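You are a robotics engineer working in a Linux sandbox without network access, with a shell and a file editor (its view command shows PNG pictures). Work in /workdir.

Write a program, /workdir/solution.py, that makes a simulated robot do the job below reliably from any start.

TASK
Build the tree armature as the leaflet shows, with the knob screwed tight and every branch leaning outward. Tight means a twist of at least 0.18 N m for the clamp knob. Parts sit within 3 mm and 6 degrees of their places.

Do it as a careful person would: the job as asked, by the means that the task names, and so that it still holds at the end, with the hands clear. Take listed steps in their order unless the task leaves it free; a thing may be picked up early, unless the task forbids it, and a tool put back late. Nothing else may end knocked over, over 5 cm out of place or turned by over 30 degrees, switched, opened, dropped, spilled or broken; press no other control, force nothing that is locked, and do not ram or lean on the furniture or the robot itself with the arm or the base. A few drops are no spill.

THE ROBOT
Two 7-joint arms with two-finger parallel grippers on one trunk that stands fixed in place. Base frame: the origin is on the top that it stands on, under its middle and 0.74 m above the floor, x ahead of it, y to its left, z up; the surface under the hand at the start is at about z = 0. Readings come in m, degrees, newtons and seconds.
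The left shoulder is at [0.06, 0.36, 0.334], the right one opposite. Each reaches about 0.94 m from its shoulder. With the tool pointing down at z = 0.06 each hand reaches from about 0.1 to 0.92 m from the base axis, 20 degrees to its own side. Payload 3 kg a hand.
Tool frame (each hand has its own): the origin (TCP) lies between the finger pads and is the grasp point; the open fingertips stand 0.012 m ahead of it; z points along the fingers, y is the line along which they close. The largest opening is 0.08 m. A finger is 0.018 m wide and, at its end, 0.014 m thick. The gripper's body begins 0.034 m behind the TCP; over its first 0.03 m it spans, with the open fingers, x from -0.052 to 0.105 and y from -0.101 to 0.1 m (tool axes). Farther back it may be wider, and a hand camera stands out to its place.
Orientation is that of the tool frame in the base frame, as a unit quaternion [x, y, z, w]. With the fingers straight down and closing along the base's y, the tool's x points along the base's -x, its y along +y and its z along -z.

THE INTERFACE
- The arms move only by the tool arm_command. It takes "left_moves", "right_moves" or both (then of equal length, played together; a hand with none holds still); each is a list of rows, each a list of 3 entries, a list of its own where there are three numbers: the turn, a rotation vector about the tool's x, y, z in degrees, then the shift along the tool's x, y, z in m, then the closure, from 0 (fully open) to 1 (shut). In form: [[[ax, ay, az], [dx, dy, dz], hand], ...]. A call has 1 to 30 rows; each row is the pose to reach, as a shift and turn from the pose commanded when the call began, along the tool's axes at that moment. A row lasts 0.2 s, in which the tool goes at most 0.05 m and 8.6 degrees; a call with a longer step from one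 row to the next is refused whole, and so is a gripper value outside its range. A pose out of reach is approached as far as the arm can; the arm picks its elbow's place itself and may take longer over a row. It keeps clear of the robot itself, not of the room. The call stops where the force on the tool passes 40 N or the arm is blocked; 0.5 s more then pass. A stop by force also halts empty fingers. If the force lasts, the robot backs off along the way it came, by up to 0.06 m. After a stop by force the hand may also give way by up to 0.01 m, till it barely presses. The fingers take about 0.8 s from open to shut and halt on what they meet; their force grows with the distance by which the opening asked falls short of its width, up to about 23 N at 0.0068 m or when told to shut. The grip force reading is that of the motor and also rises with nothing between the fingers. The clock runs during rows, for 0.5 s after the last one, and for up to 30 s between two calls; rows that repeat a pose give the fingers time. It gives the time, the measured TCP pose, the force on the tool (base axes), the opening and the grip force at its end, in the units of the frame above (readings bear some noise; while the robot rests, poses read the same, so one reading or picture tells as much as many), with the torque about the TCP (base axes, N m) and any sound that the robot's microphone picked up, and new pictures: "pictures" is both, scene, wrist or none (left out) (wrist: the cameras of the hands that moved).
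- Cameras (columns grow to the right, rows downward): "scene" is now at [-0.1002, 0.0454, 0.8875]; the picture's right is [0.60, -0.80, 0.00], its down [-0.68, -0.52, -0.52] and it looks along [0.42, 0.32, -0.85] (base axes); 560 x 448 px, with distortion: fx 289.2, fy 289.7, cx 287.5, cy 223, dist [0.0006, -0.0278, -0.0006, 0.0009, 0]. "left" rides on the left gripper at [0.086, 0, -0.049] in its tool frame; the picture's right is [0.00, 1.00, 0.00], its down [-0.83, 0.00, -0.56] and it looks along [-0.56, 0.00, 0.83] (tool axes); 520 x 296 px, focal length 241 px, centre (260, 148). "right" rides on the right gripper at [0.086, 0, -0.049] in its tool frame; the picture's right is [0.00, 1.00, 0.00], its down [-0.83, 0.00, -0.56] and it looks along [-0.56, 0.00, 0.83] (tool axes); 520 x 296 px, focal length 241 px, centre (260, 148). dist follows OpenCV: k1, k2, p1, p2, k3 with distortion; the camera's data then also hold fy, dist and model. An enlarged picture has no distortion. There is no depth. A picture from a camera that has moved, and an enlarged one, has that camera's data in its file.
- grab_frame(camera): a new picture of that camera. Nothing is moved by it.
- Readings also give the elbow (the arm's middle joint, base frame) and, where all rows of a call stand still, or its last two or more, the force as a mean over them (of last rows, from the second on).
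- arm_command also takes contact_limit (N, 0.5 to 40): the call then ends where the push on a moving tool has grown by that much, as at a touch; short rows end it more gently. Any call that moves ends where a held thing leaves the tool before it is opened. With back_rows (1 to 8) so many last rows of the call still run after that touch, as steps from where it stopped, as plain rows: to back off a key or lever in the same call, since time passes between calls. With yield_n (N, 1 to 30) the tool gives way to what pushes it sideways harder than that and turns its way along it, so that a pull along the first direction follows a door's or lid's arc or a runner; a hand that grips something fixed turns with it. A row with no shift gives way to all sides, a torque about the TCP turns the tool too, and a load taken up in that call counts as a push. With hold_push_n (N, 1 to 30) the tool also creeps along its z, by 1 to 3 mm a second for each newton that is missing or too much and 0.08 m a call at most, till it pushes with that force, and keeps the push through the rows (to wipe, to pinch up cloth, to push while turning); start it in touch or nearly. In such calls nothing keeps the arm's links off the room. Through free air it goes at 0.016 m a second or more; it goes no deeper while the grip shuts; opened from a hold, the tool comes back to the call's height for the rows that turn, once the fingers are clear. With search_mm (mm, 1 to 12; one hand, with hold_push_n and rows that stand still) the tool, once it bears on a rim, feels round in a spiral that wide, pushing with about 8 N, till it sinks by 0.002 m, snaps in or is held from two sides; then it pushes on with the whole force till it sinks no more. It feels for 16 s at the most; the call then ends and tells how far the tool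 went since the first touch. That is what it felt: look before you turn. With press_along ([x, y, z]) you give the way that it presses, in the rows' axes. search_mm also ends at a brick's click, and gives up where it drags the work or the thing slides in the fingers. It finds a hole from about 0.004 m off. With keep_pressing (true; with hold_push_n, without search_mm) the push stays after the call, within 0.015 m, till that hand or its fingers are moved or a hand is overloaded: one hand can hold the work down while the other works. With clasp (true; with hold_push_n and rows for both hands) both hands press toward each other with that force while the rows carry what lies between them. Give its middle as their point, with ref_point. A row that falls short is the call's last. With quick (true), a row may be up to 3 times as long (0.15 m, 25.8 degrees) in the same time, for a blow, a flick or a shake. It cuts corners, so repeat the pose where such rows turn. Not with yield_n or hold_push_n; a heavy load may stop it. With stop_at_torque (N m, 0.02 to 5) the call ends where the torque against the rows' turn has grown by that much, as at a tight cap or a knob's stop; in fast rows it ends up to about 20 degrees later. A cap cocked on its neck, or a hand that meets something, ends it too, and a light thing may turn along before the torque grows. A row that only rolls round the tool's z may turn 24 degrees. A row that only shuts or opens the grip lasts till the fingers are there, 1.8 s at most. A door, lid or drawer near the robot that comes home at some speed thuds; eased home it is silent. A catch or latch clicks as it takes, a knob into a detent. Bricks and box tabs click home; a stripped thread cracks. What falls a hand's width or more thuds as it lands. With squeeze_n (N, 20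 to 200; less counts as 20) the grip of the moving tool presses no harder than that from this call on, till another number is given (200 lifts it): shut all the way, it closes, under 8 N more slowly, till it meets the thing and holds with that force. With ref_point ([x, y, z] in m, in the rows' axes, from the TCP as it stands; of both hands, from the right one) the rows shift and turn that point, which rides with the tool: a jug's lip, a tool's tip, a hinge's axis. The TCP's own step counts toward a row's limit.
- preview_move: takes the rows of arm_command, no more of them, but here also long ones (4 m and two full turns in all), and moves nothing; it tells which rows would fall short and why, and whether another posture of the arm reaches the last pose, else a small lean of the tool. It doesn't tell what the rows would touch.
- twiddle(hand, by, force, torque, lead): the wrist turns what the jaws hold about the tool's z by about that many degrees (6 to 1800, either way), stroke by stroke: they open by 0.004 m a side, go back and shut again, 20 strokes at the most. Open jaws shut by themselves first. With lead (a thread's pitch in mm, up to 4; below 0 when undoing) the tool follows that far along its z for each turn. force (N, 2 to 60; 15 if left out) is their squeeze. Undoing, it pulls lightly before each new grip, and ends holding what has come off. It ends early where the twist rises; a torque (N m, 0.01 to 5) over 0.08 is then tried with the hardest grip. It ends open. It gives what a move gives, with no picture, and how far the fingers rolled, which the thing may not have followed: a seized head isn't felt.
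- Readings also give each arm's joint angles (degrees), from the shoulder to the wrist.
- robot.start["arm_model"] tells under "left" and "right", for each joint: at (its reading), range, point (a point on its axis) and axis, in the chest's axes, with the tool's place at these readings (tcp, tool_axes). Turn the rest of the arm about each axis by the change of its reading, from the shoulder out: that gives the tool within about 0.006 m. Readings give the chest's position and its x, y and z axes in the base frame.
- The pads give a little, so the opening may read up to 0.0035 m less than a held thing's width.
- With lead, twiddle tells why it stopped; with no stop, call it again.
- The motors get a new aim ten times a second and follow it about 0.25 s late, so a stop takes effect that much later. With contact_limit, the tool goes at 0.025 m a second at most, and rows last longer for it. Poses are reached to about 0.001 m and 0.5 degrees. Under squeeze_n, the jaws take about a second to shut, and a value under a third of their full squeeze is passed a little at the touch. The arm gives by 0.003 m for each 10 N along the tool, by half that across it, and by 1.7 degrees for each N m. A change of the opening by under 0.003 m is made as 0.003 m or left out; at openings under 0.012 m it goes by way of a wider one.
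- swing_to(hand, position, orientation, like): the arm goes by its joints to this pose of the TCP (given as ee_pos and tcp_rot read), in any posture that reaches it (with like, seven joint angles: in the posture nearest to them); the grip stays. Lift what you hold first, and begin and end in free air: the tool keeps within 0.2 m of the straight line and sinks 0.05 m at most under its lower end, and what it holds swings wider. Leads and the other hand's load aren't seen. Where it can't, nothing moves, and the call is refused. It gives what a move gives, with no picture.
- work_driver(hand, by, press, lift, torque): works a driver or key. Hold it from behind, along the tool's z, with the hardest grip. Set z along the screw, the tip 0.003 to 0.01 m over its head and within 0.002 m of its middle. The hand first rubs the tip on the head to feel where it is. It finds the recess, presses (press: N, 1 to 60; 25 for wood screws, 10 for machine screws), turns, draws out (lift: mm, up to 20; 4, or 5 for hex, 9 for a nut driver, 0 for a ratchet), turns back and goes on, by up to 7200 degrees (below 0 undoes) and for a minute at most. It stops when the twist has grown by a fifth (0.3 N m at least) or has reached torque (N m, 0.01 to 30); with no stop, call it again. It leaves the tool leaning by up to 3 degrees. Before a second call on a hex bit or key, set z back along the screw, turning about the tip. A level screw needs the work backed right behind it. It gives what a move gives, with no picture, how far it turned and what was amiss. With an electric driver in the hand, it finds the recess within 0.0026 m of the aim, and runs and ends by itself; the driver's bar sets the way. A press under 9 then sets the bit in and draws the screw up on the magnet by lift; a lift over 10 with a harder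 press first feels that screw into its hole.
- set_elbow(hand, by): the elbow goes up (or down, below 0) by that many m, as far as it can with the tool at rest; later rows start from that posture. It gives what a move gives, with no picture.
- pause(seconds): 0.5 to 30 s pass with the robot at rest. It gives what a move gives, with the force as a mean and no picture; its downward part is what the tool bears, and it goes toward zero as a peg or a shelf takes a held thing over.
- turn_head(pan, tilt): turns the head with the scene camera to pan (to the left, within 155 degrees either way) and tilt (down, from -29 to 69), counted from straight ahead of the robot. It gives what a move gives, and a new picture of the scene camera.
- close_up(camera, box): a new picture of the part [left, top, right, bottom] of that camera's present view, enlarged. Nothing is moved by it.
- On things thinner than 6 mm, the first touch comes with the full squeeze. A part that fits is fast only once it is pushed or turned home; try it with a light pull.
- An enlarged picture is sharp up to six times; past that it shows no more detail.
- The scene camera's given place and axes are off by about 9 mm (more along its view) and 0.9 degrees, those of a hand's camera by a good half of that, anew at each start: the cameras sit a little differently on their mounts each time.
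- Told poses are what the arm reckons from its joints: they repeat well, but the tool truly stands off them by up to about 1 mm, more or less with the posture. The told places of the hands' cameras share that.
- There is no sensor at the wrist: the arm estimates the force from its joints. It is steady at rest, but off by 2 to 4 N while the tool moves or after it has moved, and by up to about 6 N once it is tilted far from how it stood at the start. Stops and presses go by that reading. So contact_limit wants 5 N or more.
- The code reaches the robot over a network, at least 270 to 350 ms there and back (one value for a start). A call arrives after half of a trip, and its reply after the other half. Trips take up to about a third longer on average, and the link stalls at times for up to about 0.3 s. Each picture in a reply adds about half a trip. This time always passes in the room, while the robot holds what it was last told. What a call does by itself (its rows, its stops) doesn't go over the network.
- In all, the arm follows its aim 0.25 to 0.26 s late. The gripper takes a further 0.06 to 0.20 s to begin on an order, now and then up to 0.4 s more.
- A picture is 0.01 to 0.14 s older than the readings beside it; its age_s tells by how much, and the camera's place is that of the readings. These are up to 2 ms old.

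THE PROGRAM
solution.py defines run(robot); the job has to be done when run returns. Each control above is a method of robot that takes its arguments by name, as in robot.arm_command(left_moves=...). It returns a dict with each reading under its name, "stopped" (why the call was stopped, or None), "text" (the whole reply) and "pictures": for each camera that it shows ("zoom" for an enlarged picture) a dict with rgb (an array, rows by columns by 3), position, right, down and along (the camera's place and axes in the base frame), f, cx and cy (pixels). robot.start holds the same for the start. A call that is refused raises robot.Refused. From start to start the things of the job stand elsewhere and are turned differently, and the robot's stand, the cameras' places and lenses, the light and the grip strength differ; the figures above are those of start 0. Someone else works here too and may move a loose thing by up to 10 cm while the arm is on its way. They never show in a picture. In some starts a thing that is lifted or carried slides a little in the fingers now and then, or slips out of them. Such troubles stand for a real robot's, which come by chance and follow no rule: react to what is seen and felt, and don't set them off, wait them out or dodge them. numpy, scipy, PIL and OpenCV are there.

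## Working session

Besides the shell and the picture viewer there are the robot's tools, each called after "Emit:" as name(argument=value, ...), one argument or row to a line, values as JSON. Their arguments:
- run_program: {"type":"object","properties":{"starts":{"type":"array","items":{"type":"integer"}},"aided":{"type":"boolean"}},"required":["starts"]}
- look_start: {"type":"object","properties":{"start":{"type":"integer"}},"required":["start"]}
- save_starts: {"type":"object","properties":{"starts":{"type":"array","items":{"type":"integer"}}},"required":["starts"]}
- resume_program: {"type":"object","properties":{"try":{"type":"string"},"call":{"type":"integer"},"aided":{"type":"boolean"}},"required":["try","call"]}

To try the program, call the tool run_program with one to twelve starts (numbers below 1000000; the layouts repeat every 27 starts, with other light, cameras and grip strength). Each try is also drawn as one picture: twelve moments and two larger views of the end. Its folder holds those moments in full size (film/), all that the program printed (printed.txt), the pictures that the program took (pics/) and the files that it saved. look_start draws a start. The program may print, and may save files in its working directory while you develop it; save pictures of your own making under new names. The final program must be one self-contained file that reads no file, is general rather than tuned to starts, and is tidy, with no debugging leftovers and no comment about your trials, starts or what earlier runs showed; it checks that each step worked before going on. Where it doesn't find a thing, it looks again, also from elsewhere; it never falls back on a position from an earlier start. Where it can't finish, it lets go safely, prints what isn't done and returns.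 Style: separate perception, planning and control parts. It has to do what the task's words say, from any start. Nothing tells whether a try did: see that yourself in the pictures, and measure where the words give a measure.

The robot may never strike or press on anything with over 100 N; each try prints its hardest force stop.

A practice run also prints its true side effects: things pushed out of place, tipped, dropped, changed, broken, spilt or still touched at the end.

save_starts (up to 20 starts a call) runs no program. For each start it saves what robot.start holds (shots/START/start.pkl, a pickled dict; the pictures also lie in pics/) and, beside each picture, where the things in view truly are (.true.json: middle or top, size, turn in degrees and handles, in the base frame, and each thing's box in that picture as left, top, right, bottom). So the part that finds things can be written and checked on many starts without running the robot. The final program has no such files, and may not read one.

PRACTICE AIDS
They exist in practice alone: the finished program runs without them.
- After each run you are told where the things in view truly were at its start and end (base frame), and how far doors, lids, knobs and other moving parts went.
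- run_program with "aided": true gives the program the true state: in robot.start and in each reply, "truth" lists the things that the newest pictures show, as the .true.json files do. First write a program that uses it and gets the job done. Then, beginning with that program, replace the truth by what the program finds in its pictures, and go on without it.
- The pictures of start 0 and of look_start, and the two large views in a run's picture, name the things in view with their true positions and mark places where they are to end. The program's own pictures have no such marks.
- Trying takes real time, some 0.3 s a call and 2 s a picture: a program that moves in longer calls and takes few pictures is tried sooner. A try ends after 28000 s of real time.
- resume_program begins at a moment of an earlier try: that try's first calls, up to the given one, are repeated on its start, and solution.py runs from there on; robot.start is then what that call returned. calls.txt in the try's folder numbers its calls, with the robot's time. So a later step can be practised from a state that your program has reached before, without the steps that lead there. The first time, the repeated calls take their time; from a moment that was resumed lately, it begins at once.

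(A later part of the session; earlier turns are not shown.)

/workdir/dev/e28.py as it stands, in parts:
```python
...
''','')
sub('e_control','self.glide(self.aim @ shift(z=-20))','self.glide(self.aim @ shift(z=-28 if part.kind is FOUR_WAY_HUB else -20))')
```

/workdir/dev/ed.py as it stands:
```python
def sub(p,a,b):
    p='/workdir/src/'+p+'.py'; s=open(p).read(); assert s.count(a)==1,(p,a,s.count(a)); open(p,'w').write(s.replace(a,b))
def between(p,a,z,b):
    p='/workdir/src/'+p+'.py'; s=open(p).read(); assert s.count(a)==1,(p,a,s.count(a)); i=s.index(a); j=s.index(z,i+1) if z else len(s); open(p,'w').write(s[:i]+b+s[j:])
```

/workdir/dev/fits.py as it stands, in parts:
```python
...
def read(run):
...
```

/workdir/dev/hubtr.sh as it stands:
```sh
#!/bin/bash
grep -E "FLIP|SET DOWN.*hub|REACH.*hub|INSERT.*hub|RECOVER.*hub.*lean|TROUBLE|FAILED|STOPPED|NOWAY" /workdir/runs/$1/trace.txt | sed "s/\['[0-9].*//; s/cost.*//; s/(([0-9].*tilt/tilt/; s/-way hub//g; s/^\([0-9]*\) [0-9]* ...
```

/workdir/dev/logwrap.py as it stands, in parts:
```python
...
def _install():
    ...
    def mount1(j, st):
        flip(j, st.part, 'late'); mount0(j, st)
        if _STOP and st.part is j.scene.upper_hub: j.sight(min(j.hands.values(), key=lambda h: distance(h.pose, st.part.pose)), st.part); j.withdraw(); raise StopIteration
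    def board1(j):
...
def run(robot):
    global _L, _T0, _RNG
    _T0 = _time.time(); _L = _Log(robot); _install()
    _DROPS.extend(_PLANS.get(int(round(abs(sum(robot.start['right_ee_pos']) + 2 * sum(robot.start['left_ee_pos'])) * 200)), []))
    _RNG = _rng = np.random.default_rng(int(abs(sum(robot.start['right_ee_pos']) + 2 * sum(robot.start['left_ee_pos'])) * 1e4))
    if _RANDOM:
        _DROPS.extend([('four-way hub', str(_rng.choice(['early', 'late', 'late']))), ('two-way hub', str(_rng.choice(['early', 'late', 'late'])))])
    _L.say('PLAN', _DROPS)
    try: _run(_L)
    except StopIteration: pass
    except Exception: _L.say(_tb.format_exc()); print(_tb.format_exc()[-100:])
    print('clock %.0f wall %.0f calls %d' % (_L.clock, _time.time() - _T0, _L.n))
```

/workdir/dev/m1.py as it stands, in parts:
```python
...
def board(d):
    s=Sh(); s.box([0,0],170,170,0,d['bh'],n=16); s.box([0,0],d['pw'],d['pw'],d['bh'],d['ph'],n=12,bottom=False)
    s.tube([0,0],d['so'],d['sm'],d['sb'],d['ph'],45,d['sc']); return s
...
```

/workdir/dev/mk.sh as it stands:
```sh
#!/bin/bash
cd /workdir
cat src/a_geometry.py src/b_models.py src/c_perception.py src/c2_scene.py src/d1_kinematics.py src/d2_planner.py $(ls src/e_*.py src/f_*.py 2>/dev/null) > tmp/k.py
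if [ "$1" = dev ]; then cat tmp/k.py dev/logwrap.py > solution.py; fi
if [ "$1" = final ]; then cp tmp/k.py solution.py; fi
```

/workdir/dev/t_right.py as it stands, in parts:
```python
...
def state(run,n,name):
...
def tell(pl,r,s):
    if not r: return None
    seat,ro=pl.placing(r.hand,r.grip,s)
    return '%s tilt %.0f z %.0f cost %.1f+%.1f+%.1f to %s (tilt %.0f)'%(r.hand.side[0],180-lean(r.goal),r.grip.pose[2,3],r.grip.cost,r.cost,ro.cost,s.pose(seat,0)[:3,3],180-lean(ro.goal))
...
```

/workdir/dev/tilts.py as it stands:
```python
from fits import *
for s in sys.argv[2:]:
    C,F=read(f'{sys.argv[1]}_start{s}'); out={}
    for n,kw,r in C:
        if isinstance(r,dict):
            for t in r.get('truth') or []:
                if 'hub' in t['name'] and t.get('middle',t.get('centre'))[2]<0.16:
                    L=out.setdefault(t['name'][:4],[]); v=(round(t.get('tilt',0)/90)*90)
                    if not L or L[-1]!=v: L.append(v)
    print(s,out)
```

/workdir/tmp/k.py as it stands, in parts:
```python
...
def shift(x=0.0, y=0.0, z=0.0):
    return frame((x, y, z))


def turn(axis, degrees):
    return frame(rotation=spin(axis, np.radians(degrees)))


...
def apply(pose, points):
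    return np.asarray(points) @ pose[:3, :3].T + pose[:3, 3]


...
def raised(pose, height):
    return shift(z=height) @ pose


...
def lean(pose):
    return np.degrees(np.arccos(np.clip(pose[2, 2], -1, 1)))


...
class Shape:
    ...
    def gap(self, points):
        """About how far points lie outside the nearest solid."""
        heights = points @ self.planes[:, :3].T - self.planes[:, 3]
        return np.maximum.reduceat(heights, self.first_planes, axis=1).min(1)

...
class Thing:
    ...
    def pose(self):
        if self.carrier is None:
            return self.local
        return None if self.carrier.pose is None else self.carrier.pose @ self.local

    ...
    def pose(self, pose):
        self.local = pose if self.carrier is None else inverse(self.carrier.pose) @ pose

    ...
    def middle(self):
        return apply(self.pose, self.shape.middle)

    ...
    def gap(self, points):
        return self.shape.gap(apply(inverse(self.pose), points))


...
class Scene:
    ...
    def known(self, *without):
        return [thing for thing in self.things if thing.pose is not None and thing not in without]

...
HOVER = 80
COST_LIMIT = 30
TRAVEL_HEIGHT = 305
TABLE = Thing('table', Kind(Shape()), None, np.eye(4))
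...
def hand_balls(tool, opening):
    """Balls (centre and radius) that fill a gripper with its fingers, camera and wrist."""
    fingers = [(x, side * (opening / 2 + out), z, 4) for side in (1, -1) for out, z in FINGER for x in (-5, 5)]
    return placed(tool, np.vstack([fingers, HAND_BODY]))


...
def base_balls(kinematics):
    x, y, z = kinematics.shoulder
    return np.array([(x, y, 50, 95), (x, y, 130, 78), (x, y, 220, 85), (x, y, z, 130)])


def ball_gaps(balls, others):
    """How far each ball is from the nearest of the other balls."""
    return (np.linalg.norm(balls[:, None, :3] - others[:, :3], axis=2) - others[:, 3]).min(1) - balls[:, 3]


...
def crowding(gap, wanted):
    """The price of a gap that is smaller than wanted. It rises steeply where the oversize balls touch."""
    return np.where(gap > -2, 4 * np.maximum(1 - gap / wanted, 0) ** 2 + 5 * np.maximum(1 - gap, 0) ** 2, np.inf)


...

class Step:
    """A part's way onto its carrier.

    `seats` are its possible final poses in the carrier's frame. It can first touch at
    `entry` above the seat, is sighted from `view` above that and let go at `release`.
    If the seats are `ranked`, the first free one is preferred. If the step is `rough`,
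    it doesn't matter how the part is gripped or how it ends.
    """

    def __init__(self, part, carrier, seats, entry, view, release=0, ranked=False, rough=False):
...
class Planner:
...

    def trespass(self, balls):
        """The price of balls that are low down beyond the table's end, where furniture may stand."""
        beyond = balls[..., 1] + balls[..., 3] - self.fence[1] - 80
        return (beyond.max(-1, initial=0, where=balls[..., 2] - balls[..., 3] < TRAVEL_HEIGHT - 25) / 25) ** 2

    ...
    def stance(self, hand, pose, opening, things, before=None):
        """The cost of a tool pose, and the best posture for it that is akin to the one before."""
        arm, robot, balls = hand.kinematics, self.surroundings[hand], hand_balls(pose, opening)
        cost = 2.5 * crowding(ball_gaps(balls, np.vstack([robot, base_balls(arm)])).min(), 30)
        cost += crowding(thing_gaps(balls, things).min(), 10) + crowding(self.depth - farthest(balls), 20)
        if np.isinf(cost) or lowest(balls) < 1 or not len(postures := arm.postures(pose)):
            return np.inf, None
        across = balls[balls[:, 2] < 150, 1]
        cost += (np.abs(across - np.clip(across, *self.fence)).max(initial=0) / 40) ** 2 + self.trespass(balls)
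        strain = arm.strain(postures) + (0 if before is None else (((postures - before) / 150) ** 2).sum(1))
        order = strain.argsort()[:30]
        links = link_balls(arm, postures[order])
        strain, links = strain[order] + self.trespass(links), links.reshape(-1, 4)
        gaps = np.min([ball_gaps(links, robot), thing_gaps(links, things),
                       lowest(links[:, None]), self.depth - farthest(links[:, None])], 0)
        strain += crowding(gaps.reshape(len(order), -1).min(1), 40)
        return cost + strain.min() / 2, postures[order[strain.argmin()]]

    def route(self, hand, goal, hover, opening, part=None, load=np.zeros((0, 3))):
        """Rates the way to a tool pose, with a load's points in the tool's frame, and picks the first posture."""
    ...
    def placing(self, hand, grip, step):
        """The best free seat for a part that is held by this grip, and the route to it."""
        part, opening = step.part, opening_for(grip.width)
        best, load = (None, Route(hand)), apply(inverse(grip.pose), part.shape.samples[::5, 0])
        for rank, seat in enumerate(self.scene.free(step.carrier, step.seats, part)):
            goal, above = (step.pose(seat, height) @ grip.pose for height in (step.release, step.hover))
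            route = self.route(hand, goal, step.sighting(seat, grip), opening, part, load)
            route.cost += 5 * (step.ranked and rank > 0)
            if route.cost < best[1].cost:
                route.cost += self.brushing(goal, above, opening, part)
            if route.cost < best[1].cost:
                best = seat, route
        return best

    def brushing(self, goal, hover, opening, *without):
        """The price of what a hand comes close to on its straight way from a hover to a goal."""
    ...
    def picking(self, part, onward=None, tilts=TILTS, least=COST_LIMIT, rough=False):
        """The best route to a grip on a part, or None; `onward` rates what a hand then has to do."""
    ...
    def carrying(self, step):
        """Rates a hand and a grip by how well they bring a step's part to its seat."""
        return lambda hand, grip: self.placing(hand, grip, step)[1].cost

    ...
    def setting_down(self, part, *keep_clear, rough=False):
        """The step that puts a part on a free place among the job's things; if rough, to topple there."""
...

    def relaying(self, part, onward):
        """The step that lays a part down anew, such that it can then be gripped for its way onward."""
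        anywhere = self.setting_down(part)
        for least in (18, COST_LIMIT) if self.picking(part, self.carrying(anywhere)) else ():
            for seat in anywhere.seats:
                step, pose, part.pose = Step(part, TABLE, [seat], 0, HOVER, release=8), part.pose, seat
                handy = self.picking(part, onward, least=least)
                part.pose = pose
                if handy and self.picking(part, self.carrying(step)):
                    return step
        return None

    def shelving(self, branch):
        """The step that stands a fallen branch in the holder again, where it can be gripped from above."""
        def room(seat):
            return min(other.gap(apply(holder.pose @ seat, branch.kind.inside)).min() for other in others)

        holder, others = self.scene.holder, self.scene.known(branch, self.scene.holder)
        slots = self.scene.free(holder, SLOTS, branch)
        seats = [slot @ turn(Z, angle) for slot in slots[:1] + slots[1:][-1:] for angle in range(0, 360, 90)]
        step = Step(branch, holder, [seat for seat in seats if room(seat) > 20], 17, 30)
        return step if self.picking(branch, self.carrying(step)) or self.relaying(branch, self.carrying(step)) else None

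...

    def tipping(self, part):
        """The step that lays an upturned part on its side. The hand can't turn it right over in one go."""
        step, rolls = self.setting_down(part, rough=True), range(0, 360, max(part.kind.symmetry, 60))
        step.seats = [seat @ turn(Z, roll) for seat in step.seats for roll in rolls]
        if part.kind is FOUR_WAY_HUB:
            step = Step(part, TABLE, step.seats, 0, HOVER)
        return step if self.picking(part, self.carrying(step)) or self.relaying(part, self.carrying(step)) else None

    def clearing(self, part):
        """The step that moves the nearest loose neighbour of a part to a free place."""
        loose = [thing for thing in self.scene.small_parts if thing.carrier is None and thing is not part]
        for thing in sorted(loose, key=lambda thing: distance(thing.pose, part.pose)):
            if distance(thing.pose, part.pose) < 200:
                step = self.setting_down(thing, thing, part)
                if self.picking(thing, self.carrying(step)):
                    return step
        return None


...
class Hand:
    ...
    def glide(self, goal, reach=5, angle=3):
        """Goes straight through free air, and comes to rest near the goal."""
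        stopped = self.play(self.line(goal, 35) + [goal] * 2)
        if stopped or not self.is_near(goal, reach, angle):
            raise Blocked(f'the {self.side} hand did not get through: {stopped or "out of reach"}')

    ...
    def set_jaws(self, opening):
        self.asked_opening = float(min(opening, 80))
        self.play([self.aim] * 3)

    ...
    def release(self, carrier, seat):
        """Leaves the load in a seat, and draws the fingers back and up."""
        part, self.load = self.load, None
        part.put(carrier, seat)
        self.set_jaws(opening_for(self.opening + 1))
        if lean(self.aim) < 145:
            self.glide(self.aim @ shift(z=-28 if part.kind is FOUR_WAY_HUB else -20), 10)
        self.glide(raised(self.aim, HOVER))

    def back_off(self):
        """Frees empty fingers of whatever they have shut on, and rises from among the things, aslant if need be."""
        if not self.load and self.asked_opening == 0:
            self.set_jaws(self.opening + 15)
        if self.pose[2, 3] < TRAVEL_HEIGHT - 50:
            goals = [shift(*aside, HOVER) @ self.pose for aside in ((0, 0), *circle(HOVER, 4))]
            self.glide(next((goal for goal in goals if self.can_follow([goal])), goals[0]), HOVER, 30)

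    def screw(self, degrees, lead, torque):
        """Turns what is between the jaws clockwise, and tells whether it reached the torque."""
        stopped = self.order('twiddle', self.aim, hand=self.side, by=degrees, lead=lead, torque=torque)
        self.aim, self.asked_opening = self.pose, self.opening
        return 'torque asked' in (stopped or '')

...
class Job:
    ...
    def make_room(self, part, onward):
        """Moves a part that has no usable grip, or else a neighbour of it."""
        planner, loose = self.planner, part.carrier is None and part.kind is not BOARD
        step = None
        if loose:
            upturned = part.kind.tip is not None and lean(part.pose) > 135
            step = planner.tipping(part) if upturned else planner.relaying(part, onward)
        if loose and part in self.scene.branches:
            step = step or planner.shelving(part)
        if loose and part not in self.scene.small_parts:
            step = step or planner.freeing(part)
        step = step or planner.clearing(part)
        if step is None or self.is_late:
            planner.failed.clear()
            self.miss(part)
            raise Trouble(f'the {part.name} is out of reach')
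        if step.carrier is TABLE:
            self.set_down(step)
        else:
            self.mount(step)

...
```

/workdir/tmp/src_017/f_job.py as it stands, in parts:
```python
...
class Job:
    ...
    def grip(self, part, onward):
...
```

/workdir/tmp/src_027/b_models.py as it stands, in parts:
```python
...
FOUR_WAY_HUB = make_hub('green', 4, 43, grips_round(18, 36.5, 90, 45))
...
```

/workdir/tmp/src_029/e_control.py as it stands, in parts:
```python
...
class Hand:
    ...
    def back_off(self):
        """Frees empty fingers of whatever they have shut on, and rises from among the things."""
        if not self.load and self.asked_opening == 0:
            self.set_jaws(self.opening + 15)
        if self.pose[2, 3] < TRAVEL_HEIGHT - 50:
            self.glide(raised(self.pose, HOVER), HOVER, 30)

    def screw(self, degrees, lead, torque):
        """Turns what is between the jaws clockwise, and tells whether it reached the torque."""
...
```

```bash
cd /workdir/dev; python - <<'E'
from ed import *
between('e_control', '''        """Frees empty fingers of whatever''', '''    def screw(''', '''        """Frees empty fingers of whatever they have shut on, and rises from among the things."""
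        if not self.load and self.asked_opening == 0:
            self.set_jaws(self.opening + 15)
        if self.pose[2, 3] < TRAVEL_HEIGHT - 50:
            self.glide(raised(self.pose, HOVER), HOVER, 30)

''')
between('e_control', "        if lean(self.aim) < 145:\n", "\n    def back_off", '''        for pose in way_out(self.aim, part):
            self.glide(pose, 10)
''')
sub('d2_planner', '''class Step:
''', '''def way_out(tool, part):
    """The poses by which open fingers leave a part: up, but first back along themselves if they lean much."""
    if lean(tool) >= 145:
        return [raised(tool, HOVER)]
    back = tool @ shift(z=-28 if part.kind is FOUR_WAY_HUB else -20)
    return [back, raised(back, HOVER)]


class Step:
''')
sub('d2_planner', '''    def trespass(self, balls):''', '''    def cramping(self, hand, balls):
        """The price of a hand's balls that come close to the robot itself."""
        robot = np.vstack([self.surroundings[hand], base_balls(hand.kinematics)])
        return 2.5 * crowding(ball_gaps(balls, robot).min(), 30)

    def trespass(self, balls):''')
sub('d2_planner', '''        cost = 2.5 * crowding(ball_gaps(balls, np.vstack([robot, base_balls(arm)])).min(), 30)
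''', '''        cost = self.cramping(hand, balls)
''')
sub('d2_planner', '''                route.cost += self.brushing(goal, above, opening, part)
''', '''                route.cost += self.brushing(goal, above, opening, part)
                route.cost += self.cramping(hand, hand_balls(way_out(goal, part)[-1], opening))
''')
E
./mk.sh; cat > t_r4.py <<'E'
from t_right import *
run,n,name=sys.argv[1].split(':'); sc,part,pl,s=state(run,int(n),name)
print(part.middle,lean(part.pose),sc.board.pose[:2,3])
step=pl.setting_down(part,rough=True); pose=part.pose
for seat in step.seats:
    t0=time.time(); part.pose=seat; a=pl.picking(part,pl.carrying(s)); t1=time.time(); b=pl.picking(part); t2=time.time(); part.pose=pose
    x=Step(part,TABLE,[seat@turn(Z,r) for r in range(0,360,90)],0,HOVER); c=pl.picking(part,pl.carrying(x))
    print(apply(seat,part.shape.middle).round()[:2],seat[:2,2],'mount' if a else '-','%.0f'%(b.cost+b.grip.cost) if b else '-','TIP' if c else '-','%.1f %.1f %.1f'%(t1-t0,t2-t1,time.time()-t2),flush=True)
E
grep -n "fit  four" ../runs/030_start22[56]/trace.txt | cut -c1-110 | head -20
```

```text
../runs/030_start225/trace.txt:82:197 387s   fit  four-way hub 0.77/505 [-0.4  0.3 -0.1  0.   0.  -0.2] at [38
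../runs/030_start225/trace.txt:91:225 453s   fit  four-way hub 0.86/485 [-0.8 -0.6  0.3  0.1 -0.1  0. ] at [25
../runs/030_start225/trace.txt:99:243 496s   fit  four-way hub 0.92/436 [-0.5  0.1 -0.5 -0.   0.  -0. ] at [25
../runs/030_start225/trace.txt:117:289 613s   fit  four-way hub 0.85/424 [-0.1  0.1  0.4 -0.   0.   0. ] at [2
../runs/030_start225/trace.txt:128:317 681s   fit  four-way hub 0.94/436 [-0.6  0.1 -0.8 -0.  -0.1 -0.1] at [2
../runs/030_start226/trace.txt:4:49 82s   fit  four-way hub 0.92/489 [-0.3  0.5 -0.2 -0.   0.  -0.1] at [395.8
../runs/030_start226/trace.txt:73:187 347s   fit  four-way hub 0.85/505 [ 1.2 -0.1  0.   0.   0.   0. ] at [23
../runs/030_start226/trace.txt:84:217 415s   fit  four-way hub 0.90/505 [ 0.2 -0.4 -0.2 -0.2 -0.2  0. ] at [25
../runs/030_start226/trace.txt:94:241 461s   fit  four-way hub 0.85/421 [-0.2 -0.   0.6  0.   0.  -0.1] at [24
../runs/030_start226/trace.txt:108:283 567s   fit  four-way hub 0.93/425 [-0.  -0.1  0.3 -0.   0.   0. ] at [2
../runs/030_start226/trace.txt:135:350 728s   fit  four-way hub 0.81/505 [-0.   0.1 -0.3  0.   0.  -0. ] at [1
../runs/030_start226/trace.txt:147:387 825s   fit  four-way hub 0.84/421 [ 0.1  0.1  0.1  0.1  0.  -0.1] at [2
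../runs/030_start226/trace.txt:150:395 852s   fit  four-way hub 0.88/421 [ 0.1  0.1  0.2 -0.   0.  -0. ] at [2
```

```bash
cd /workdir/dev; (timeout 400 python t_r4.py "030_start225:289:four-way hub" > ../tmp/o1 2>&1 & timeout 400 python t_r4.py "030_start226:283:four-way hub" > ../tmp/o2 2>&1; wait); paste ../tmp/o1 ../tmp/o2 | expand -t 60 | cut -c1-130
```

```text
[259.6  59.7  10. ] 179.99999829245272 [422.5 254. ]        [299.4 319.8  10. ] 179.99999829245272 [386.2 139.2]
[260.  60.] [0.3 0.9] mount 3 TIP 0.2 0.1 2.2               [180.  40.] [-1.   0.1] - 4 TIP 0.2 0.1 1.2
[260.  60.] [-0.4  0.9] - 6 TIP 0.2 0.1 1.6                 [180.  40.] [-0.8 -0.6] - 6 TIP 0.1 0.0 1.6
[260.  60.] [-0.9  0.3] - 3 TIP 0.2 0.1 1.1                 [180.  40.] [-0.1 -1. ] - - TIP 0.1 0.2 1.8
[260.  60.] [-0.9 -0.4] - 3 TIP 0.2 0.0 1.5                 [180.  40.] [ 0.6 -0.8] mount 7 - 0.2 0.1 1.6
[260.  60.] [-0.3 -0.9] mount 4 TIP 0.3 0.1 1.5             [180.  40.] [ 1.  -0.1] mount 4 - 0.2 0.1 1.5
[260.  60.] [ 0.4 -0.9] mount 7 - 0.2 0.1 2.3               [180.  40.] [0.8 0.6] mount 8 - 0.3 0.1 1.6
[260.  60.] [ 0.9 -0.3] mount 3 TIP 0.2 0.1 2.6             [180.  40.] [0.1 1. ] - - - 0.2 0.2 1.9
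[260.  60.] [0.9 0.4] mount 3 - 0.2 0.0 2.1                 [180.  40.] [-0.6  0.8] - 6 TIP 0.2 0.1 1.3
[380.  40.] [0.3 0.9] mount 8 TIP 0.5 0.2 2.6               [240. 640.] [-1.   0.1] mount 6 - 0.1 0.1 1.7
[380.  40.] [-0.4  0.9] mount 5 TIP 0.5 0.2 1.8             [240. 640.] [-0.8 -0.6] - 10 TIP 0.1 0.1 1.7
[380.  40.] [-0.9  0.3] mount 10 TIP 0.3 0.2 2.0            [240. 640.] [-0.1 -1. ] - - TIP 0.1 0.1 1.9
[380.  40.] [-0.9 -0.4] mount 6 TIP 0.3 0.1 2.1             [240. 640.] [ 0.6 -0.8] mount 5 TIP 0.2 0.1 1.8
[380.  40.] [-0.3 -0.9] mount 11 TIP 0.2 0.2 2.2            [240. 640.] [ 1.  -0.1] - 6 TIP 0.1 0.1 1.7
[380.  40.] [ 0.4 -0.9] mount 5 TIP 0.3 0.2 1.6             [240. 640.] [0.8 0.6] mount 11 - 0.3 0.1 1.8
[380.  40.] [ 0.9 -0.3] mount 7 TIP 0.3 0.2 2.5             [240. 640.] [0.1 1. ] - - - 0.1 0.1 1.9
[380.  40.] [0.9 0.4] mount 8 TIP 0.4 0.2 2.2               [240. 640.] [-0.6  0.8] mount 5 TIP 0.3 0.1 1.6
[260. 640.] [0.3 0.9] - 28 - 0.2 0.1 2.4                    [520. 560.] [-1.   0.1] - - - 0.0 0.0 1.7
[260. 640.] [-0.4  0.9] mount 6 TIP 0.3 0.2 2.4             [520. 560.] [-0.8 -0.6] - - TIP 0.0 0.0 1.6
[260. 640.] [-0.9  0.3] mount 6 - 0.2 0.1 2.3               [520. 560.] [-0.1 -1. ] - - - 0.0 0.0 1.7
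[260. 640.] [-0.9 -0.4] - - - 0.1 0.1 2.2                   [520. 560.] [ 0.6 -0.8] - - - 0.0 0.0 1.7
[260. 640.] [-0.3 -0.9] - 28 TIP 0.1 0.1 2.7                [520. 560.] [ 1.  -0.1] - - - 0.0 0.0 1.7
[260. 640.] [ 0.4 -0.9] mount 6 TIP 0.3 0.2 2.6             [520. 560.] [0.8 0.6] - - - 0.0 0.0 1.7
[260. 640.] [ 0.9 -0.3] - 6 TIP 0.1 0.1 2.1                 [520. 560.] [0.1 1. ] - - - 0.0 0.0 1.7
[260. 640.] [0.9 0.4] - - TIP 0.1 0.1 2.5                   [520. 560.] [-0.6  0.8] - - - 0.0 0.0 1.8
[160. 720.] [0.3 0.9] - - TIP 0.1 0.1 2.4                   [200. 160.] [-1.   0.1] - - - 0.1 0.1 1.8
[160. 720.] [-0.4  0.9] - 23 TIP 0.2 0.2 2.6                [200. 160.] [-0.8 -0.6] - - TIP 0.1 0.1 1.3
[160. 720.] [-0.9  0.3] - 8 TIP 0.2 0.2 2.5                 [200. 160.] [-0.1 -1. ] mount 15 - 0.4 0.2 2.0
[160. 720.] [-0.9 -0.4] mount 12 TIP 0.3 0.2 2.8            [200. 160.] [ 0.6 -0.8] mount 4 - 0.2 0.1 1.7
[160. 720.] [-0.3 -0.9] - - - 0.1 0.1 2.7                   [200. 160.] [ 1.  -0.1] - - - 0.1 0.1 1.9
[160. 720.] [ 0.4 -0.9] mount 24 - 0.3 0.2 2.7              [200. 160.] [0.8 0.6] - - - 0.1 0.1 1.7
[160. 720.] [ 0.9 -0.3] mount 8 TIP 0.3 0.2 2.6             [200. 160.] [0.1 1. ] - 14 TIP 0.2 0.2 2.0
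[160. 720.] [0.9 0.4] - 12 TIP 0.2 0.2 2.5                  [200. 160.] [-0.6  0.8] - 3 TIP 0.2 0.0 1.7
```

```bash
cd /workdir/dev; python - <<'E'
from ed import *
between('d2_planner', "    def relaying(self, part, onward):", "    def shelving(self", '''    def is_handy(self, part, seat, onward, least=COST_LIMIT):
        """Whether a loose part could be gripped for its way onward if it lay in this seat."""
        pose, part.pose = part.pose, seat
        route = self.picking(part, onward, least=least)
        part.pose = pose
        return route is not None

    def relaying(self, part, onward):
        """The step that lays a part down anew, such that it can then be gripped for its way onward."""
        anywhere = self.setting_down(part)
        for least in (18, COST_LIMIT) if self.picking(part, self.carrying(anywhere)) else ():
            for seat in anywhere.seats:
                step = Step(part, TABLE, [seat], 0, HOVER, release=8)
                if self.is_handy(part, seat, onward, least) and self.picking(part, self.carrying(step)):
                    return step
        return None

''')
between('d2_planner', "    def tipping(self, part):", "    def clearing(self", '''    def tipping(self, part, onward):
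        """The step that lays an upturned part on its side. The hand can't turn it right over in one go."""
        step, rolls = self.setting_down(part, rough=True), range(0, 360, max(part.kind.symmetry, 60))
        if part.kind is FOUR_WAY_HUB:
            step = Step(part, TABLE, [seat for seat in step.seats if self.is_handy(part, seat, onward)], 0, HOVER)
        step.seats = [seat @ turn(Z, roll) for seat in step.seats for roll in rolls]
        return step if self.picking(part, self.carrying(step)) or self.relaying(part, self.carrying(step)) else None

''')
sub('f_job', "step = planner.tipping(part) if upturned else planner.relaying(part, onward)", "step = (planner.tipping if upturned else planner.relaying)(part, onward)")
E
./mk.sh; cat > t_r5.py <<'E'
from t_right import *
rng=np.random.default_rng(int(sys.argv[2]))
run,n,name=sys.argv[1].split(':'); sc,part,pl,s=state(run,int(n),name)
rest=part.kind.rests[2]; k=0
while k<7:
    if k:
        at=rng.uniform((200,-60),(480,680)); part.pose=shift(*at)@turn(Z,rng.uniform(0,360))@rest
        if min(t.gap(part.corners).min() for t in sc.known(part))<8: continue
    k+=1; t0=time.time(); x=pl.tipping(part,pl.carrying(s)); out='FAIL'
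    if x:
        r=pl.picking(part,pl.carrying(x)); out='%d seats '%len(x.seats)+(tell(pl,r,x) if r else 'via relay')
    print(part.middle.round(),out,'%.0fs'%(time.time()-t0),flush=True)
E
(timeout 400 python t_r5.py "030_start225:289:four-way hub" 1 > ../tmp/o1 2>&1 & timeout 400 python t_r5.py "030_start226:283:four-way hub" 2 > ../tmp/o2 2>&1; wait); cat ../tmp/o1 ../tmp/o2
```

```text
[260.  60.  10.] 76 seats r tilt 15 z -3 cost 1.5+0.1+1.1 to [263.3  69.4  43.1] (tilt 75) 15s
[208. 498.  10.] 84 seats l tilt 52 z -3 cost 5.6+0.1+0.2 to [328.5  34.8  43.1] (tilt 38) 13s
[292. 523.  10.] 72 seats l tilt 30 z -4 cost 2.9+1.0+0.1 to [389.   35.6  43.1] (tilt 60) 14s
[327.  39.  10.] 80 seats l tilt 15 z -3 cost 1.5+0.2+0.2 to [328.2  34.3  43.1] (tilt 75) 13s
[257. 134.  10.] 76 seats l tilt 15 z -3 cost 1.5+0.3+0.2 to [387.1  32.9  43.1] (tilt 75) 13s
[278.  59.  10.] 84 seats l tilt 15 z -3 cost 1.5+0.1+1.2 to [385.6  31.7  43.1] (tilt 75) 16s
[344.  26.  10.] 80 seats l tilt 15 z -3 cost 1.5+0.1+0.7 to [347.   12.9  43.1] (tilt 75) 14s
[299. 320.  10.] 36 seats l tilt 30 z -4 cost 2.9+0.3+2.5 to [246.2 632.2  43.1] (tilt 60) 10s
[226. 384.  10.] 40 seats l tilt 52 z -3 cost 5.6+4.5+4.1 to [233.9 648.   43.1] (tilt 38) 7s
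[253. -19.  10.] 44 seats l tilt 52 z -3 cost 5.6+0.6+1.7 to [231.9 645.9  43.1] (tilt 38) 13s
[289. 624.  10.] 40 seats l tilt 30 z -4 cost 2.9+0.7+4.1 to [245.7 631.8  43.1] (tilt 60) 9s
[257. 594.  10.] 32 seats l tilt 52 z -3 cost 5.6+3.0+11.1 to [236.6 649.4  43.1] (tilt 38) 9s
[432. 309.  10.] 36 seats l tilt 52 z -3 cost 5.6+8.5+9.3 to [235.9 649.1  43.1] (tilt 38) 9s
[295. 327.  10.] 40 seats l tilt 52 z -3 cost 5.6+3.2+5.8 to [234.6 648.4  43.1] (tilt 38) 10s
```

```bash
cd /workdir; sed -i "s/if _STOP and st.part is j.scene.upper_hub:/if _STOP and st.part is j.scene.lower_hub:/; s/_DROPS.extend(\[('four-way hub', str(_rng.choice(\['early', 'late', 'late'\]))), ('two-way hub', str(_rng.choice(\['early', 'late', 'late'\])))\])/_DROPS.extend([('four-way hub', str(_rng.choice(['early', 'late', 'late']))), ('no hub', str(_rng.choice(['early', 'late', 'late'])))])/" dev/logwrap.py; grep -n "_STOP and\|no hub" dev/logwrap.py | cut -c1-120; dev/mk.sh dev; rm -rf tmp/src_031; cp -r src tmp/src_031; python -c "import ast;ast.parse(open('solution.py').read())"; awk 'length>120' tmp/k.py | wc -l
```

```text
126:        if _STOP and st.part is j.scene.lower_hub: j.sight(min(j.hands.values(), key=lambda h: distance(h.pose, st.p
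143:        _DROPS.extend([('four-way hub', str(_rng.choice(['early', 'late', 'late']))), ('no hub', str(_rng.choice(['e
0
```

Emit:
run_program(
  starts=[225,226,228,235,236,237],
  aided=true,
)

```text
start 225: the program ran to its end; ended at 654 s after 310 calls; force stops 0; side effects: none; picture: runs/031_start225/film.png
truly, at the start (base frame, m): armature board middle [0.353, 0.274, 0.023], turned -92.0 degrees; square post middle [0.408, 0.43, 0.082], turned -89.0 degrees; large cork ring middle [0.181, 0.117, 0.008], turned -118.0 degrees; medium cork ring middle [0.177, -0.069, 0.008], turned -98.0 degrees; small cork ring middle [0.276, 0.123, 0.008], turned -103.0 degrees; four-way hub middle [0.387, 0.09, 0.01], turned -109.0 degrees; spacer middle [0.337, 0.396, 0.015], turned -116.0 degrees; two-way hub middle [0.481, -0.052, 0.01], turned -116.0 degrees; long branch middle [0.436, 0.666, 0.055], turned 1.0 degrees; long branch middle [0.437, 0.628, 0.055], turned 1.0 degrees; long branch middle [0.437, 0.59, 0.055], turned 1.0 degrees; long branch middle [0.437, 0.552, 0.055], turned 1.0 degrees; short branch middle [0.421, 0.514, 0.043], turned 1.0 degrees; short branch middle [0.421, 0.476, 0.043], turned 1.0 degrees; armature leaflet middle [0.617, 0.248, 0.133], turned -90.0 degrees; branch holder middle [0.415, 0.546, 0.011], turned -89.0 degrees
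truly, at the end (base frame, m): armature board middle [0.422, 0.255, 0.023], turned -92.0 degrees; square post middle [0.422, 0.255, 0.102], turned -1.0 degrees; large cork ring middle [0.422, 0.255, 0.057], turned 178.0 degrees; medium cork ring middle [0.422, 0.256, 0.073], turned 178.0 degrees; small cork ring middle [0.422, 0.255, 0.089], turned -91.0 degrees; four-way hub middle [0.422, 0.255, 0.107], turned 178.0 degrees; spacer middle [0.337, 0.396, 0.015], turned -116.0 degrees; two-way hub middle [0.481, -0.052, 0.01], turned -116.0 degrees; long branch middle [0.436, 0.666, 0.055], turned 1.0 degrees; long branch middle [0.437, 0.628, 0.055], turned 1.0 degrees; long branch middle [0.437, 0.59, 0.055], turned 1.0 degrees; long branch middle [0.437, 0.552, 0.055], turned 1.0 degrees; short branch middle [0.421, 0.514, 0.043], turned 1.0 degrees; short branch middle [0.421, 0.476, 0.043], turned 1.0 degrees; tall log middle [0.41, -0.405, 0.06], turned 180.0 degrees; medium log middle [0.395, -0.325, 0.042], turned -140.0 degrees
clock 654 wall 747 calls 310

start 226: the program ran to its end; ended at 661 s after 336 calls; force stops 0; side effects: none; picture: runs/031_start226/film.png
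truly, at the start (base frame, m): armature board middle [0.369, 0.259, 0.023], turned -93.0 degrees; square post middle [0.359, 0.42, 0.082], turned -98.0 degrees; large cork ring middle [0.185, 0.06, 0.008], turned -71.0 degrees; medium cork ring middle [0.246, -0.022, 0.008], turned -91.0 degrees; small cork ring middle [0.188, 0.141, 0.008], turned -100.0 degrees; four-way hub middle [0.396, 0.095, 0.01], turned -97.0 degrees; spacer middle [0.282, 0.448, 0.015], turned -60.0 degrees; two-way hub middle [0.4, -0.03, 0.01], turned -70.0 degrees; long branch middle [0.422, 0.649, 0.055], turned -8.0 degrees; long branch middle [0.417, 0.612, 0.055], turned -8.0 degrees; long branch middle [0.412, 0.574, 0.055], turned -8.0 degrees; long branch middle [0.406, 0.536, 0.055], turned -8.0 degrees; short branch middle [0.384, 0.501, 0.043], turned -8.0 degrees; short branch middle [0.379, 0.463, 0.043], turned -8.0 degrees; clamp knob middle [0.272, 0.5, 0.01], turned 174.0 degrees; armature leaflet middle [0.602, 0.243, 0.133], turned -85.0 degrees
truly, at the end (base frame, m): armature board middle [0.387, 0.139, 0.023], turned -93.0 degrees; square post middle [0.387, 0.139, 0.102], turned -93.0 degrees; large cork ring middle [0.387, 0.139, 0.057], turned -3.0 degrees; medium cork ring middle [0.387, 0.139, 0.073], turned -93.0 degrees; small cork ring middle [0.388, 0.138, 0.089], turned -92.0 degrees; four-way hub middle [0.387, 0.139, 0.107], turned -93.0 degrees; two-way hub middle [0.4, -0.03, 0.01], turned -70.0 degrees; long branch middle [0.422, 0.649, 0.055], turned -8.0 degrees; long branch middle [0.417, 0.612, 0.055], turned -8.0 degrees; long branch middle [0.411, 0.574, 0.055], turned -8.0 degrees; long branch middle [0.406, 0.536, 0.055], turned -8.0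 degrees; short branch middle [0.384, 0.501, 0.043], turned -8.0 degrees; short branch middle [0.379, 0.463, 0.043], turned -8.0 degrees; tall log middle [0.41, -0.405, 0.06], turned 180.0 degrees; medium log middle [0.395, -0.325, 0.042], turned -140.0 degrees; toadstool stalk middle [0.325, -0.355, 0.022], turned 180.0 degrees
clock 661 wall 766 calls 336

start 228: the program ran to its end; ended at 680 s after 312 calls; force stops 0; side effects: none; picture: runs/031_start228/film.png
truly, at the start (base frame, m): armature board middle [0.331, 0.371, 0.023], turned -101.0 degrees; square post middle [0.436, 0.522, 0.082], turned -76.0 degrees; large cork ring middle [0.178, 0.185, 0.008], turned -92.0 degrees; medium cork ring middle [0.168, 0.06, 0.008], turned -115.0 degrees; small cork ring middle [0.272, 0.204, 0.008], turned -77.0 degrees; four-way hub middle [0.386, 0.17, 0.01], turned -94.0 degrees; spacer middle [0.227, 0.529, 0.015], turned -102.0 degrees; two-way hub middle [0.47, 0.077, 0.01], turned -91.0 degrees; long branch middle [0.409, 0.759, 0.055], turned 14.0 degrees; long branch middle [0.418, 0.722, 0.055], turned 14.0 degrees; long branch middle [0.427, 0.685, 0.055], turned 14.0 degrees; long branch middle [0.436, 0.648, 0.055], turned 14.0 degrees; short branch middle [0.429, 0.607, 0.043], turned 14.0 degrees; short branch middle [0.438, 0.57, 0.043], turned 14.0 degrees; clamp knob middle [0.224, 0.624, 0.01], turned 158.0 degrees; branch holder middle [0.416, 0.637, 0.011], turned -76.0 degrees
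truly, at the end (base frame, m): armature board middle [0.4, 0.241, 0.023], turned -101.0 degrees; square post middle [0.4, 0.242, 0.102], turned -101.0 degrees; large cork ring middle [0.4, 0.241, 0.057], turned -102.0 degrees; medium cork ring middle [0.4, 0.241, 0.073], turned 168.0 degrees; small cork ring middle [0.4, 0.242, 0.089], turned -102.0 degrees; four-way hub middle [0.4, 0.242, 0.107], turned -102.0 degrees; spacer middle [0.227, 0.529, 0.015], turned -102.0 degrees; two-way hub middle [0.47, 0.077, 0.01], turned -91.0 degrees; long branch middle [0.409, 0.759, 0.055], turned 14.0 degrees; long branch middle [0.418, 0.722, 0.055], turned 14.0 degrees; long branch middle [0.427, 0.685, 0.055], turned 14.0 degrees; long branch middle [0.436, 0.648, 0.055], turned 14.0 degrees; short branch middle [0.429, 0.607, 0.043], turned 14.0 degrees; short branch middle [0.438, 0.57, 0.043], turned 14.0 degrees; clamp knob middle [0.224, 0.624, 0.01], turned 158.0 degrees; tall log middle [0.41, -0.305, 0.06], turned 180.0 degrees
clock 680 wall 792 calls 312

start 235: the program ran to its end; ended at 1316 s after 456 calls; force stops 0; side effects: none; picture: runs/031_start235/film.png
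truly, at the start (base frame, m): armature board middle [0.335, 0.251, 0.023], turned -84.0 degrees; square post middle [0.385, 0.384, 0.082], turned -89.0 degrees; large cork ring middle [0.224, 0.022, 0.008], turned -85.0 degrees; medium cork ring middle [0.229, -0.058, 0.008], turned -122.0 degrees; small cork ring middle [0.259, 0.101, 0.008], turned -79.0 degrees; four-way hub middle [0.43, 0.078, 0.01], turned -91.0 degrees; spacer middle [0.267, 0.394, 0.015], turned -80.0 degrees; two-way hub middle [0.332, -0.069, 0.01], turned -92.0 degrees; long branch middle [0.41, 0.621, 0.055], turned 1.0 degrees; long branch middle [0.411, 0.583, 0.055], turned 1.0 degrees; long branch middle [0.412, 0.545, 0.055], turned 1.0 degrees; long branch middle [0.413, 0.507, 0.055], turned 1.0 degrees; short branch middle [0.397, 0.468, 0.043], turned 1.0 degrees; short branch middle [0.398, 0.43, 0.043], turned 1.0 degrees; clamp knob middle [0.256, 0.484, 0.01], turned -164.0 degrees; armature leaflet middle [0.606, 0.233, 0.133], turned -89.0 degrees
truly, at the end (base frame, m): armature board middle [0.392, 0.161, 0.023], turned -84.0 degrees; square post middle [0.392, 0.162, 0.102], turned -85.0 degrees; large cork ring middle [0.392, 0.162, 0.057], turned -85.0 degrees; medium cork ring middle [0.392, 0.162, 0.073], turned -85.0 degrees; small cork ring middle [0.392, 0.161, 0.089], turned 6.0 degrees; four-way hub middle [0.522, 0.559, 0.043], turned 135.0 degrees; spacer middle [0.267, 0.394, 0.015], turned -80.0 degrees; two-way hub middle [0.332, -0.069, 0.01], turned -92.0 degrees; long branch middle [0.41, 0.621, 0.055], turned 1.0 degrees; long branch middle [0.411, 0.583, 0.055], turned 1.0 degrees; long branch middle [0.411, 0.545, 0.055], turned 1.0 degrees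; long branch middle [0.412, 0.507, 0.055], turned 1.0 degrees; short branch middle [0.396, 0.468, 0.043], turned 1.0 degrees; short branch middle [0.397, 0.43, 0.043], turned 1.0 degrees; clamp knob middle [0.256, 0.484, 0.01], turned -164.0 degrees; tall log middle [0.41, -0.405, 0.06], turned 180.0 degrees
Trying again: the grip missed the small ring
Trying again: the four-way hub is out of reach
Trying again: the four-way hub is out of reach
Trying again: the four-way hub is out of reach
Trying again: the four-way hub is out of reach
Trying again: the four-way hub is out of reach
Trying again: the four-way hub is out of reach
Giving up: the four-way hub is out of reach
Not done: fit the four-way hub, fit the two-way hub, fit the spacer, fit the knob, fit the long branch, fit the long branch, fit the long branch, fit the long branch, fit the short branch, fit the short branch, tighten the knob
clock 1316 wall 1506 calls 456

start 236: the program ran to its end; ended at 607 s after 297 calls; force stops 0; side effects: none; picture: runs/031_start236/film.png
truly, at the start (base frame, m): armature board middle [0.373, 0.264, 0.023], turned -93.0 degrees; square post middle [0.35, 0.412, 0.082], turned -103.0 degrees; large cork ring middle [0.156, 0.138, 0.008], turned -100.0 degrees; medium cork ring middle [0.257, -0.039, 0.008], turned -53.0 degrees; small cork ring middle [0.242, 0.147, 0.008], turned -63.0 degrees; four-way hub middle [0.375, 0.097, 0.01], turned -88.0 degrees; spacer middle [0.243, 0.329, 0.015], turned -115.0 degrees; two-way hub middle [0.487, -0.05, 0.01], turned -122.0 degrees; long branch middle [0.434, 0.635, 0.055], turned -13.0 degrees; long branch middle [0.425, 0.598, 0.055], turned -13.0 degrees; long branch middle [0.417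, 0.561, 0.055], turned -13.0 degrees; long branch middle [0.408, 0.524, 0.055], turned -13.0 degrees; short branch middle [0.383, 0.491, 0.043], turned -13.0 degrees; short branch middle [0.374, 0.454, 0.043], turned -13.0 degrees; armature leaflet middle [0.597, 0.333, 0.133], turned -87.0 degrees; branch holder middle [0.385, 0.523, 0.011], turned -103.0 degrees
truly, at the end (base frame, m): armature board middle [0.383, 0.218, 0.023], turned -94.0 degrees; square post middle [0.384, 0.218, 0.102], turned -94.0 degrees; large cork ring middle [0.384, 0.218, 0.057], turned -95.0 degrees; medium cork ring middle [0.384, 0.218, 0.073], turned -92.0 degrees; small cork ring middle [0.384, 0.218, 0.089], turned -93.0 degrees; four-way hub middle [0.384, 0.219, 0.107], turned 176.0 degrees; spacer middle [0.243, 0.329, 0.015], turned -115.0 degrees; two-way hub middle [0.487, -0.05, 0.01], turned -122.0 degrees; long branch middle [0.434, 0.635, 0.055], turned -13.0 degrees; long branch middle [0.425, 0.598, 0.055], turned -13.0 degrees; long branch middle [0.416, 0.561, 0.055], turned -13.0 degrees; long branch middle [0.408, 0.524, 0.055], turned -13.0 degrees; short branch middle [0.383, 0.491, 0.043], turned -13.0 degrees; short branch middle [0.374, 0.454, 0.043], turned -13.0 degrees; tall log middle [0.41, -0.405, 0.06], turned 180.0 degrees; medium log middle [0.395, -0.325, 0.042], turned -140.0 degrees
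Trying again: the fingers did not get round the board
clock 606 wall 698 calls 297

start 237: the program ran to its end; ended at 757 s after 351 calls; force stops 0; side effects: none; picture: runs/031_start237/film.png
truly, at the start (base frame, m): armature board middle [0.293, 0.372, 0.023], turned -96.0 degrees; square post middle [0.359, 0.528, 0.082], turned -92.0 degrees; large cork ring middle [0.142, 0.146, 0.008], turned -87.0 degrees; medium cork ring middle [0.21, 0.058, 0.008], turned -116.0 degrees; small cork ring middle [0.282, 0.22, 0.008], turned -90.0 degrees; four-way hub middle [0.383, 0.175, 0.01], turned -80.0 degrees; two-way hub middle [0.446, 0.054, 0.01], turned -127.0 degrees; long branch middle [0.397, 0.763, 0.055], turned -2.0 degrees; long branch middle [0.396, 0.725, 0.055], turned -2.0 degrees; long branch middle [0.394, 0.687, 0.055], turned -2.0 degrees; long branch middle [0.393, 0.649, 0.055], turned -2.0 degrees; short branch middle [0.375, 0.611, 0.043], turned -2.0 degrees; short branch middle [0.374, 0.573, 0.043], turned -2.0 degrees; clamp knob middle [0.274, 0.598, 0.01], turned 173.0 degrees; armature leaflet middle [0.582, 0.446, 0.133], turned -84.0 degrees; branch holder middle [0.371, 0.643, 0.011], turned -92.0 degrees
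truly, at the end (base frame, m): armature board middle [0.392, 0.202, 0.023], turned -96.0 degrees; square post middle [0.392, 0.202, 0.102], turned -96.0 degrees; large cork ring middle [0.392, 0.202, 0.057], turned -96.0 degrees; medium cork ring middle [0.392, 0.202, 0.073], turned 174.0 degrees; small cork ring middle [0.392, 0.202, 0.089], turned -6.0 degrees; four-way hub middle [0.392, 0.202, 0.107], turned -96.0 degrees; two-way hub middle [0.446, 0.054, 0.01], turned -127.0 degrees; long branch middle [0.397, 0.763, 0.055], turned -2.0 degrees; long branch middle [0.396, 0.725, 0.055], turned -2.0 degrees; long branch middle [0.394, 0.687, 0.055], turned -2.0 degrees; long branch middle [0.393, 0.649, 0.055], turned -2.0 degrees; short branch middle [0.375, 0.611, 0.043], turned -2.0 degrees; short branch middle [0.374, 0.573, 0.043], turned -2.0 degrees; tall log middle [0.41, -0.305, 0.06], turned 180.0 degrees; medium log middle [0.395, -0.225, 0.042], turned -140.0 degrees; toadstool stalk middle [0.325, -0.315, 0.022], turned 180.0 degrees
clock 756 wall 837 calls 351
```

```bash
cd /workdir; (cd dev; python tilts.py 031 225 226 228 235 236 237); for s in 235 226; do echo "== $s"; dev/hubtr.sh 031_start$s 40; done | cut -c1-1200; grep -n "fit  four" runs/031_start235/trace.txt | cut -c1-130 | head
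```

```text
225 {'four': [0, 90, 180, 90, 0], 'two-': [0]}
226 {'four': [0, 90, 180, 90, 0], 'two-': [0]}
228 {'four': [0, 90, 180, 90, 0], 'two-': [0]}
235 {'four': [0, 90], 'two-': [0]}
236 {'four': [0, 90, 180, 90, 0], 'two-': [0]}
237 {'four': [0, 90, 180, 90, 0], 'two-': [0]}
== 235
51 REACH four left tilt 30;60 DOWN four [520. 540.  10.];163 TROUBLE take the grip missed the small ring;209 INJECTED FLIP four;217 REACH four left tilt 52;227 DOWN four [520.  560.   43.1];227 TROUBLE make_room the four is out of reach;248 RECOVER four 4 [521.7 559.2  43.1] lean 90 ;248 TROUBLE make_room the four is out of reach;268 RECOVER four 4 [521.8 558.8  40.9] lean 90 ;268 TROUBLE make_room the four is out of reach;288 RECOVER four 4 [521.5 558.7  42.4] lean 90 ;288 TROUBLE make_room the four is out of reach;313 RECOVER four 5 [522.1 559.1  41.2] lean 90 ;313 TROUBLE make_room the four is out of reach;338 RECOVER four 5 [521.8 559.   41.6] lean 90 ;338 TROUBLE make_room the four is out of reach;450 RECOVER four 20 [521.9 558.9  41.3] lean 90 ;450 TROUBLE make_room the four is out of reach;
== 226
51 REACH four left tilt 15;60 DOWN four [240. 640.  10.];177 INJECTED FLIP four;189 REACH four left tilt 15;205 DOWN four [240.  640.   43.1];219 REACH four left tilt 38;229 DOWN four [240.  640.   43.1];243 REACH four left tilt 60;258 DOWN four [300. 320.  10.];258 FLIP DONE;273 RECOVER four 3 [300.6 319.9  10. ] lean 180 ;281 REACH four left tilt 30;297 DOWN four [240.  640.   43.1];311 REACH four left tilt 38;322 INSERT four True tilt 52 [-0.3  0.4  0.1 -0.1 -0.  -0.1];
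5:49 88s   fit  four-way hub 0.89/491 [ 0.1  1.3  0.  -0.  -0.  -0. ] at [430.3  79.1   0. ] 
84:215 423s   fit  four-way hub 0.85/396 [ 0.9 -0.7 -0.1 -0.  -0.  -0.5] at [520.7 540.8  -0.1] 
```

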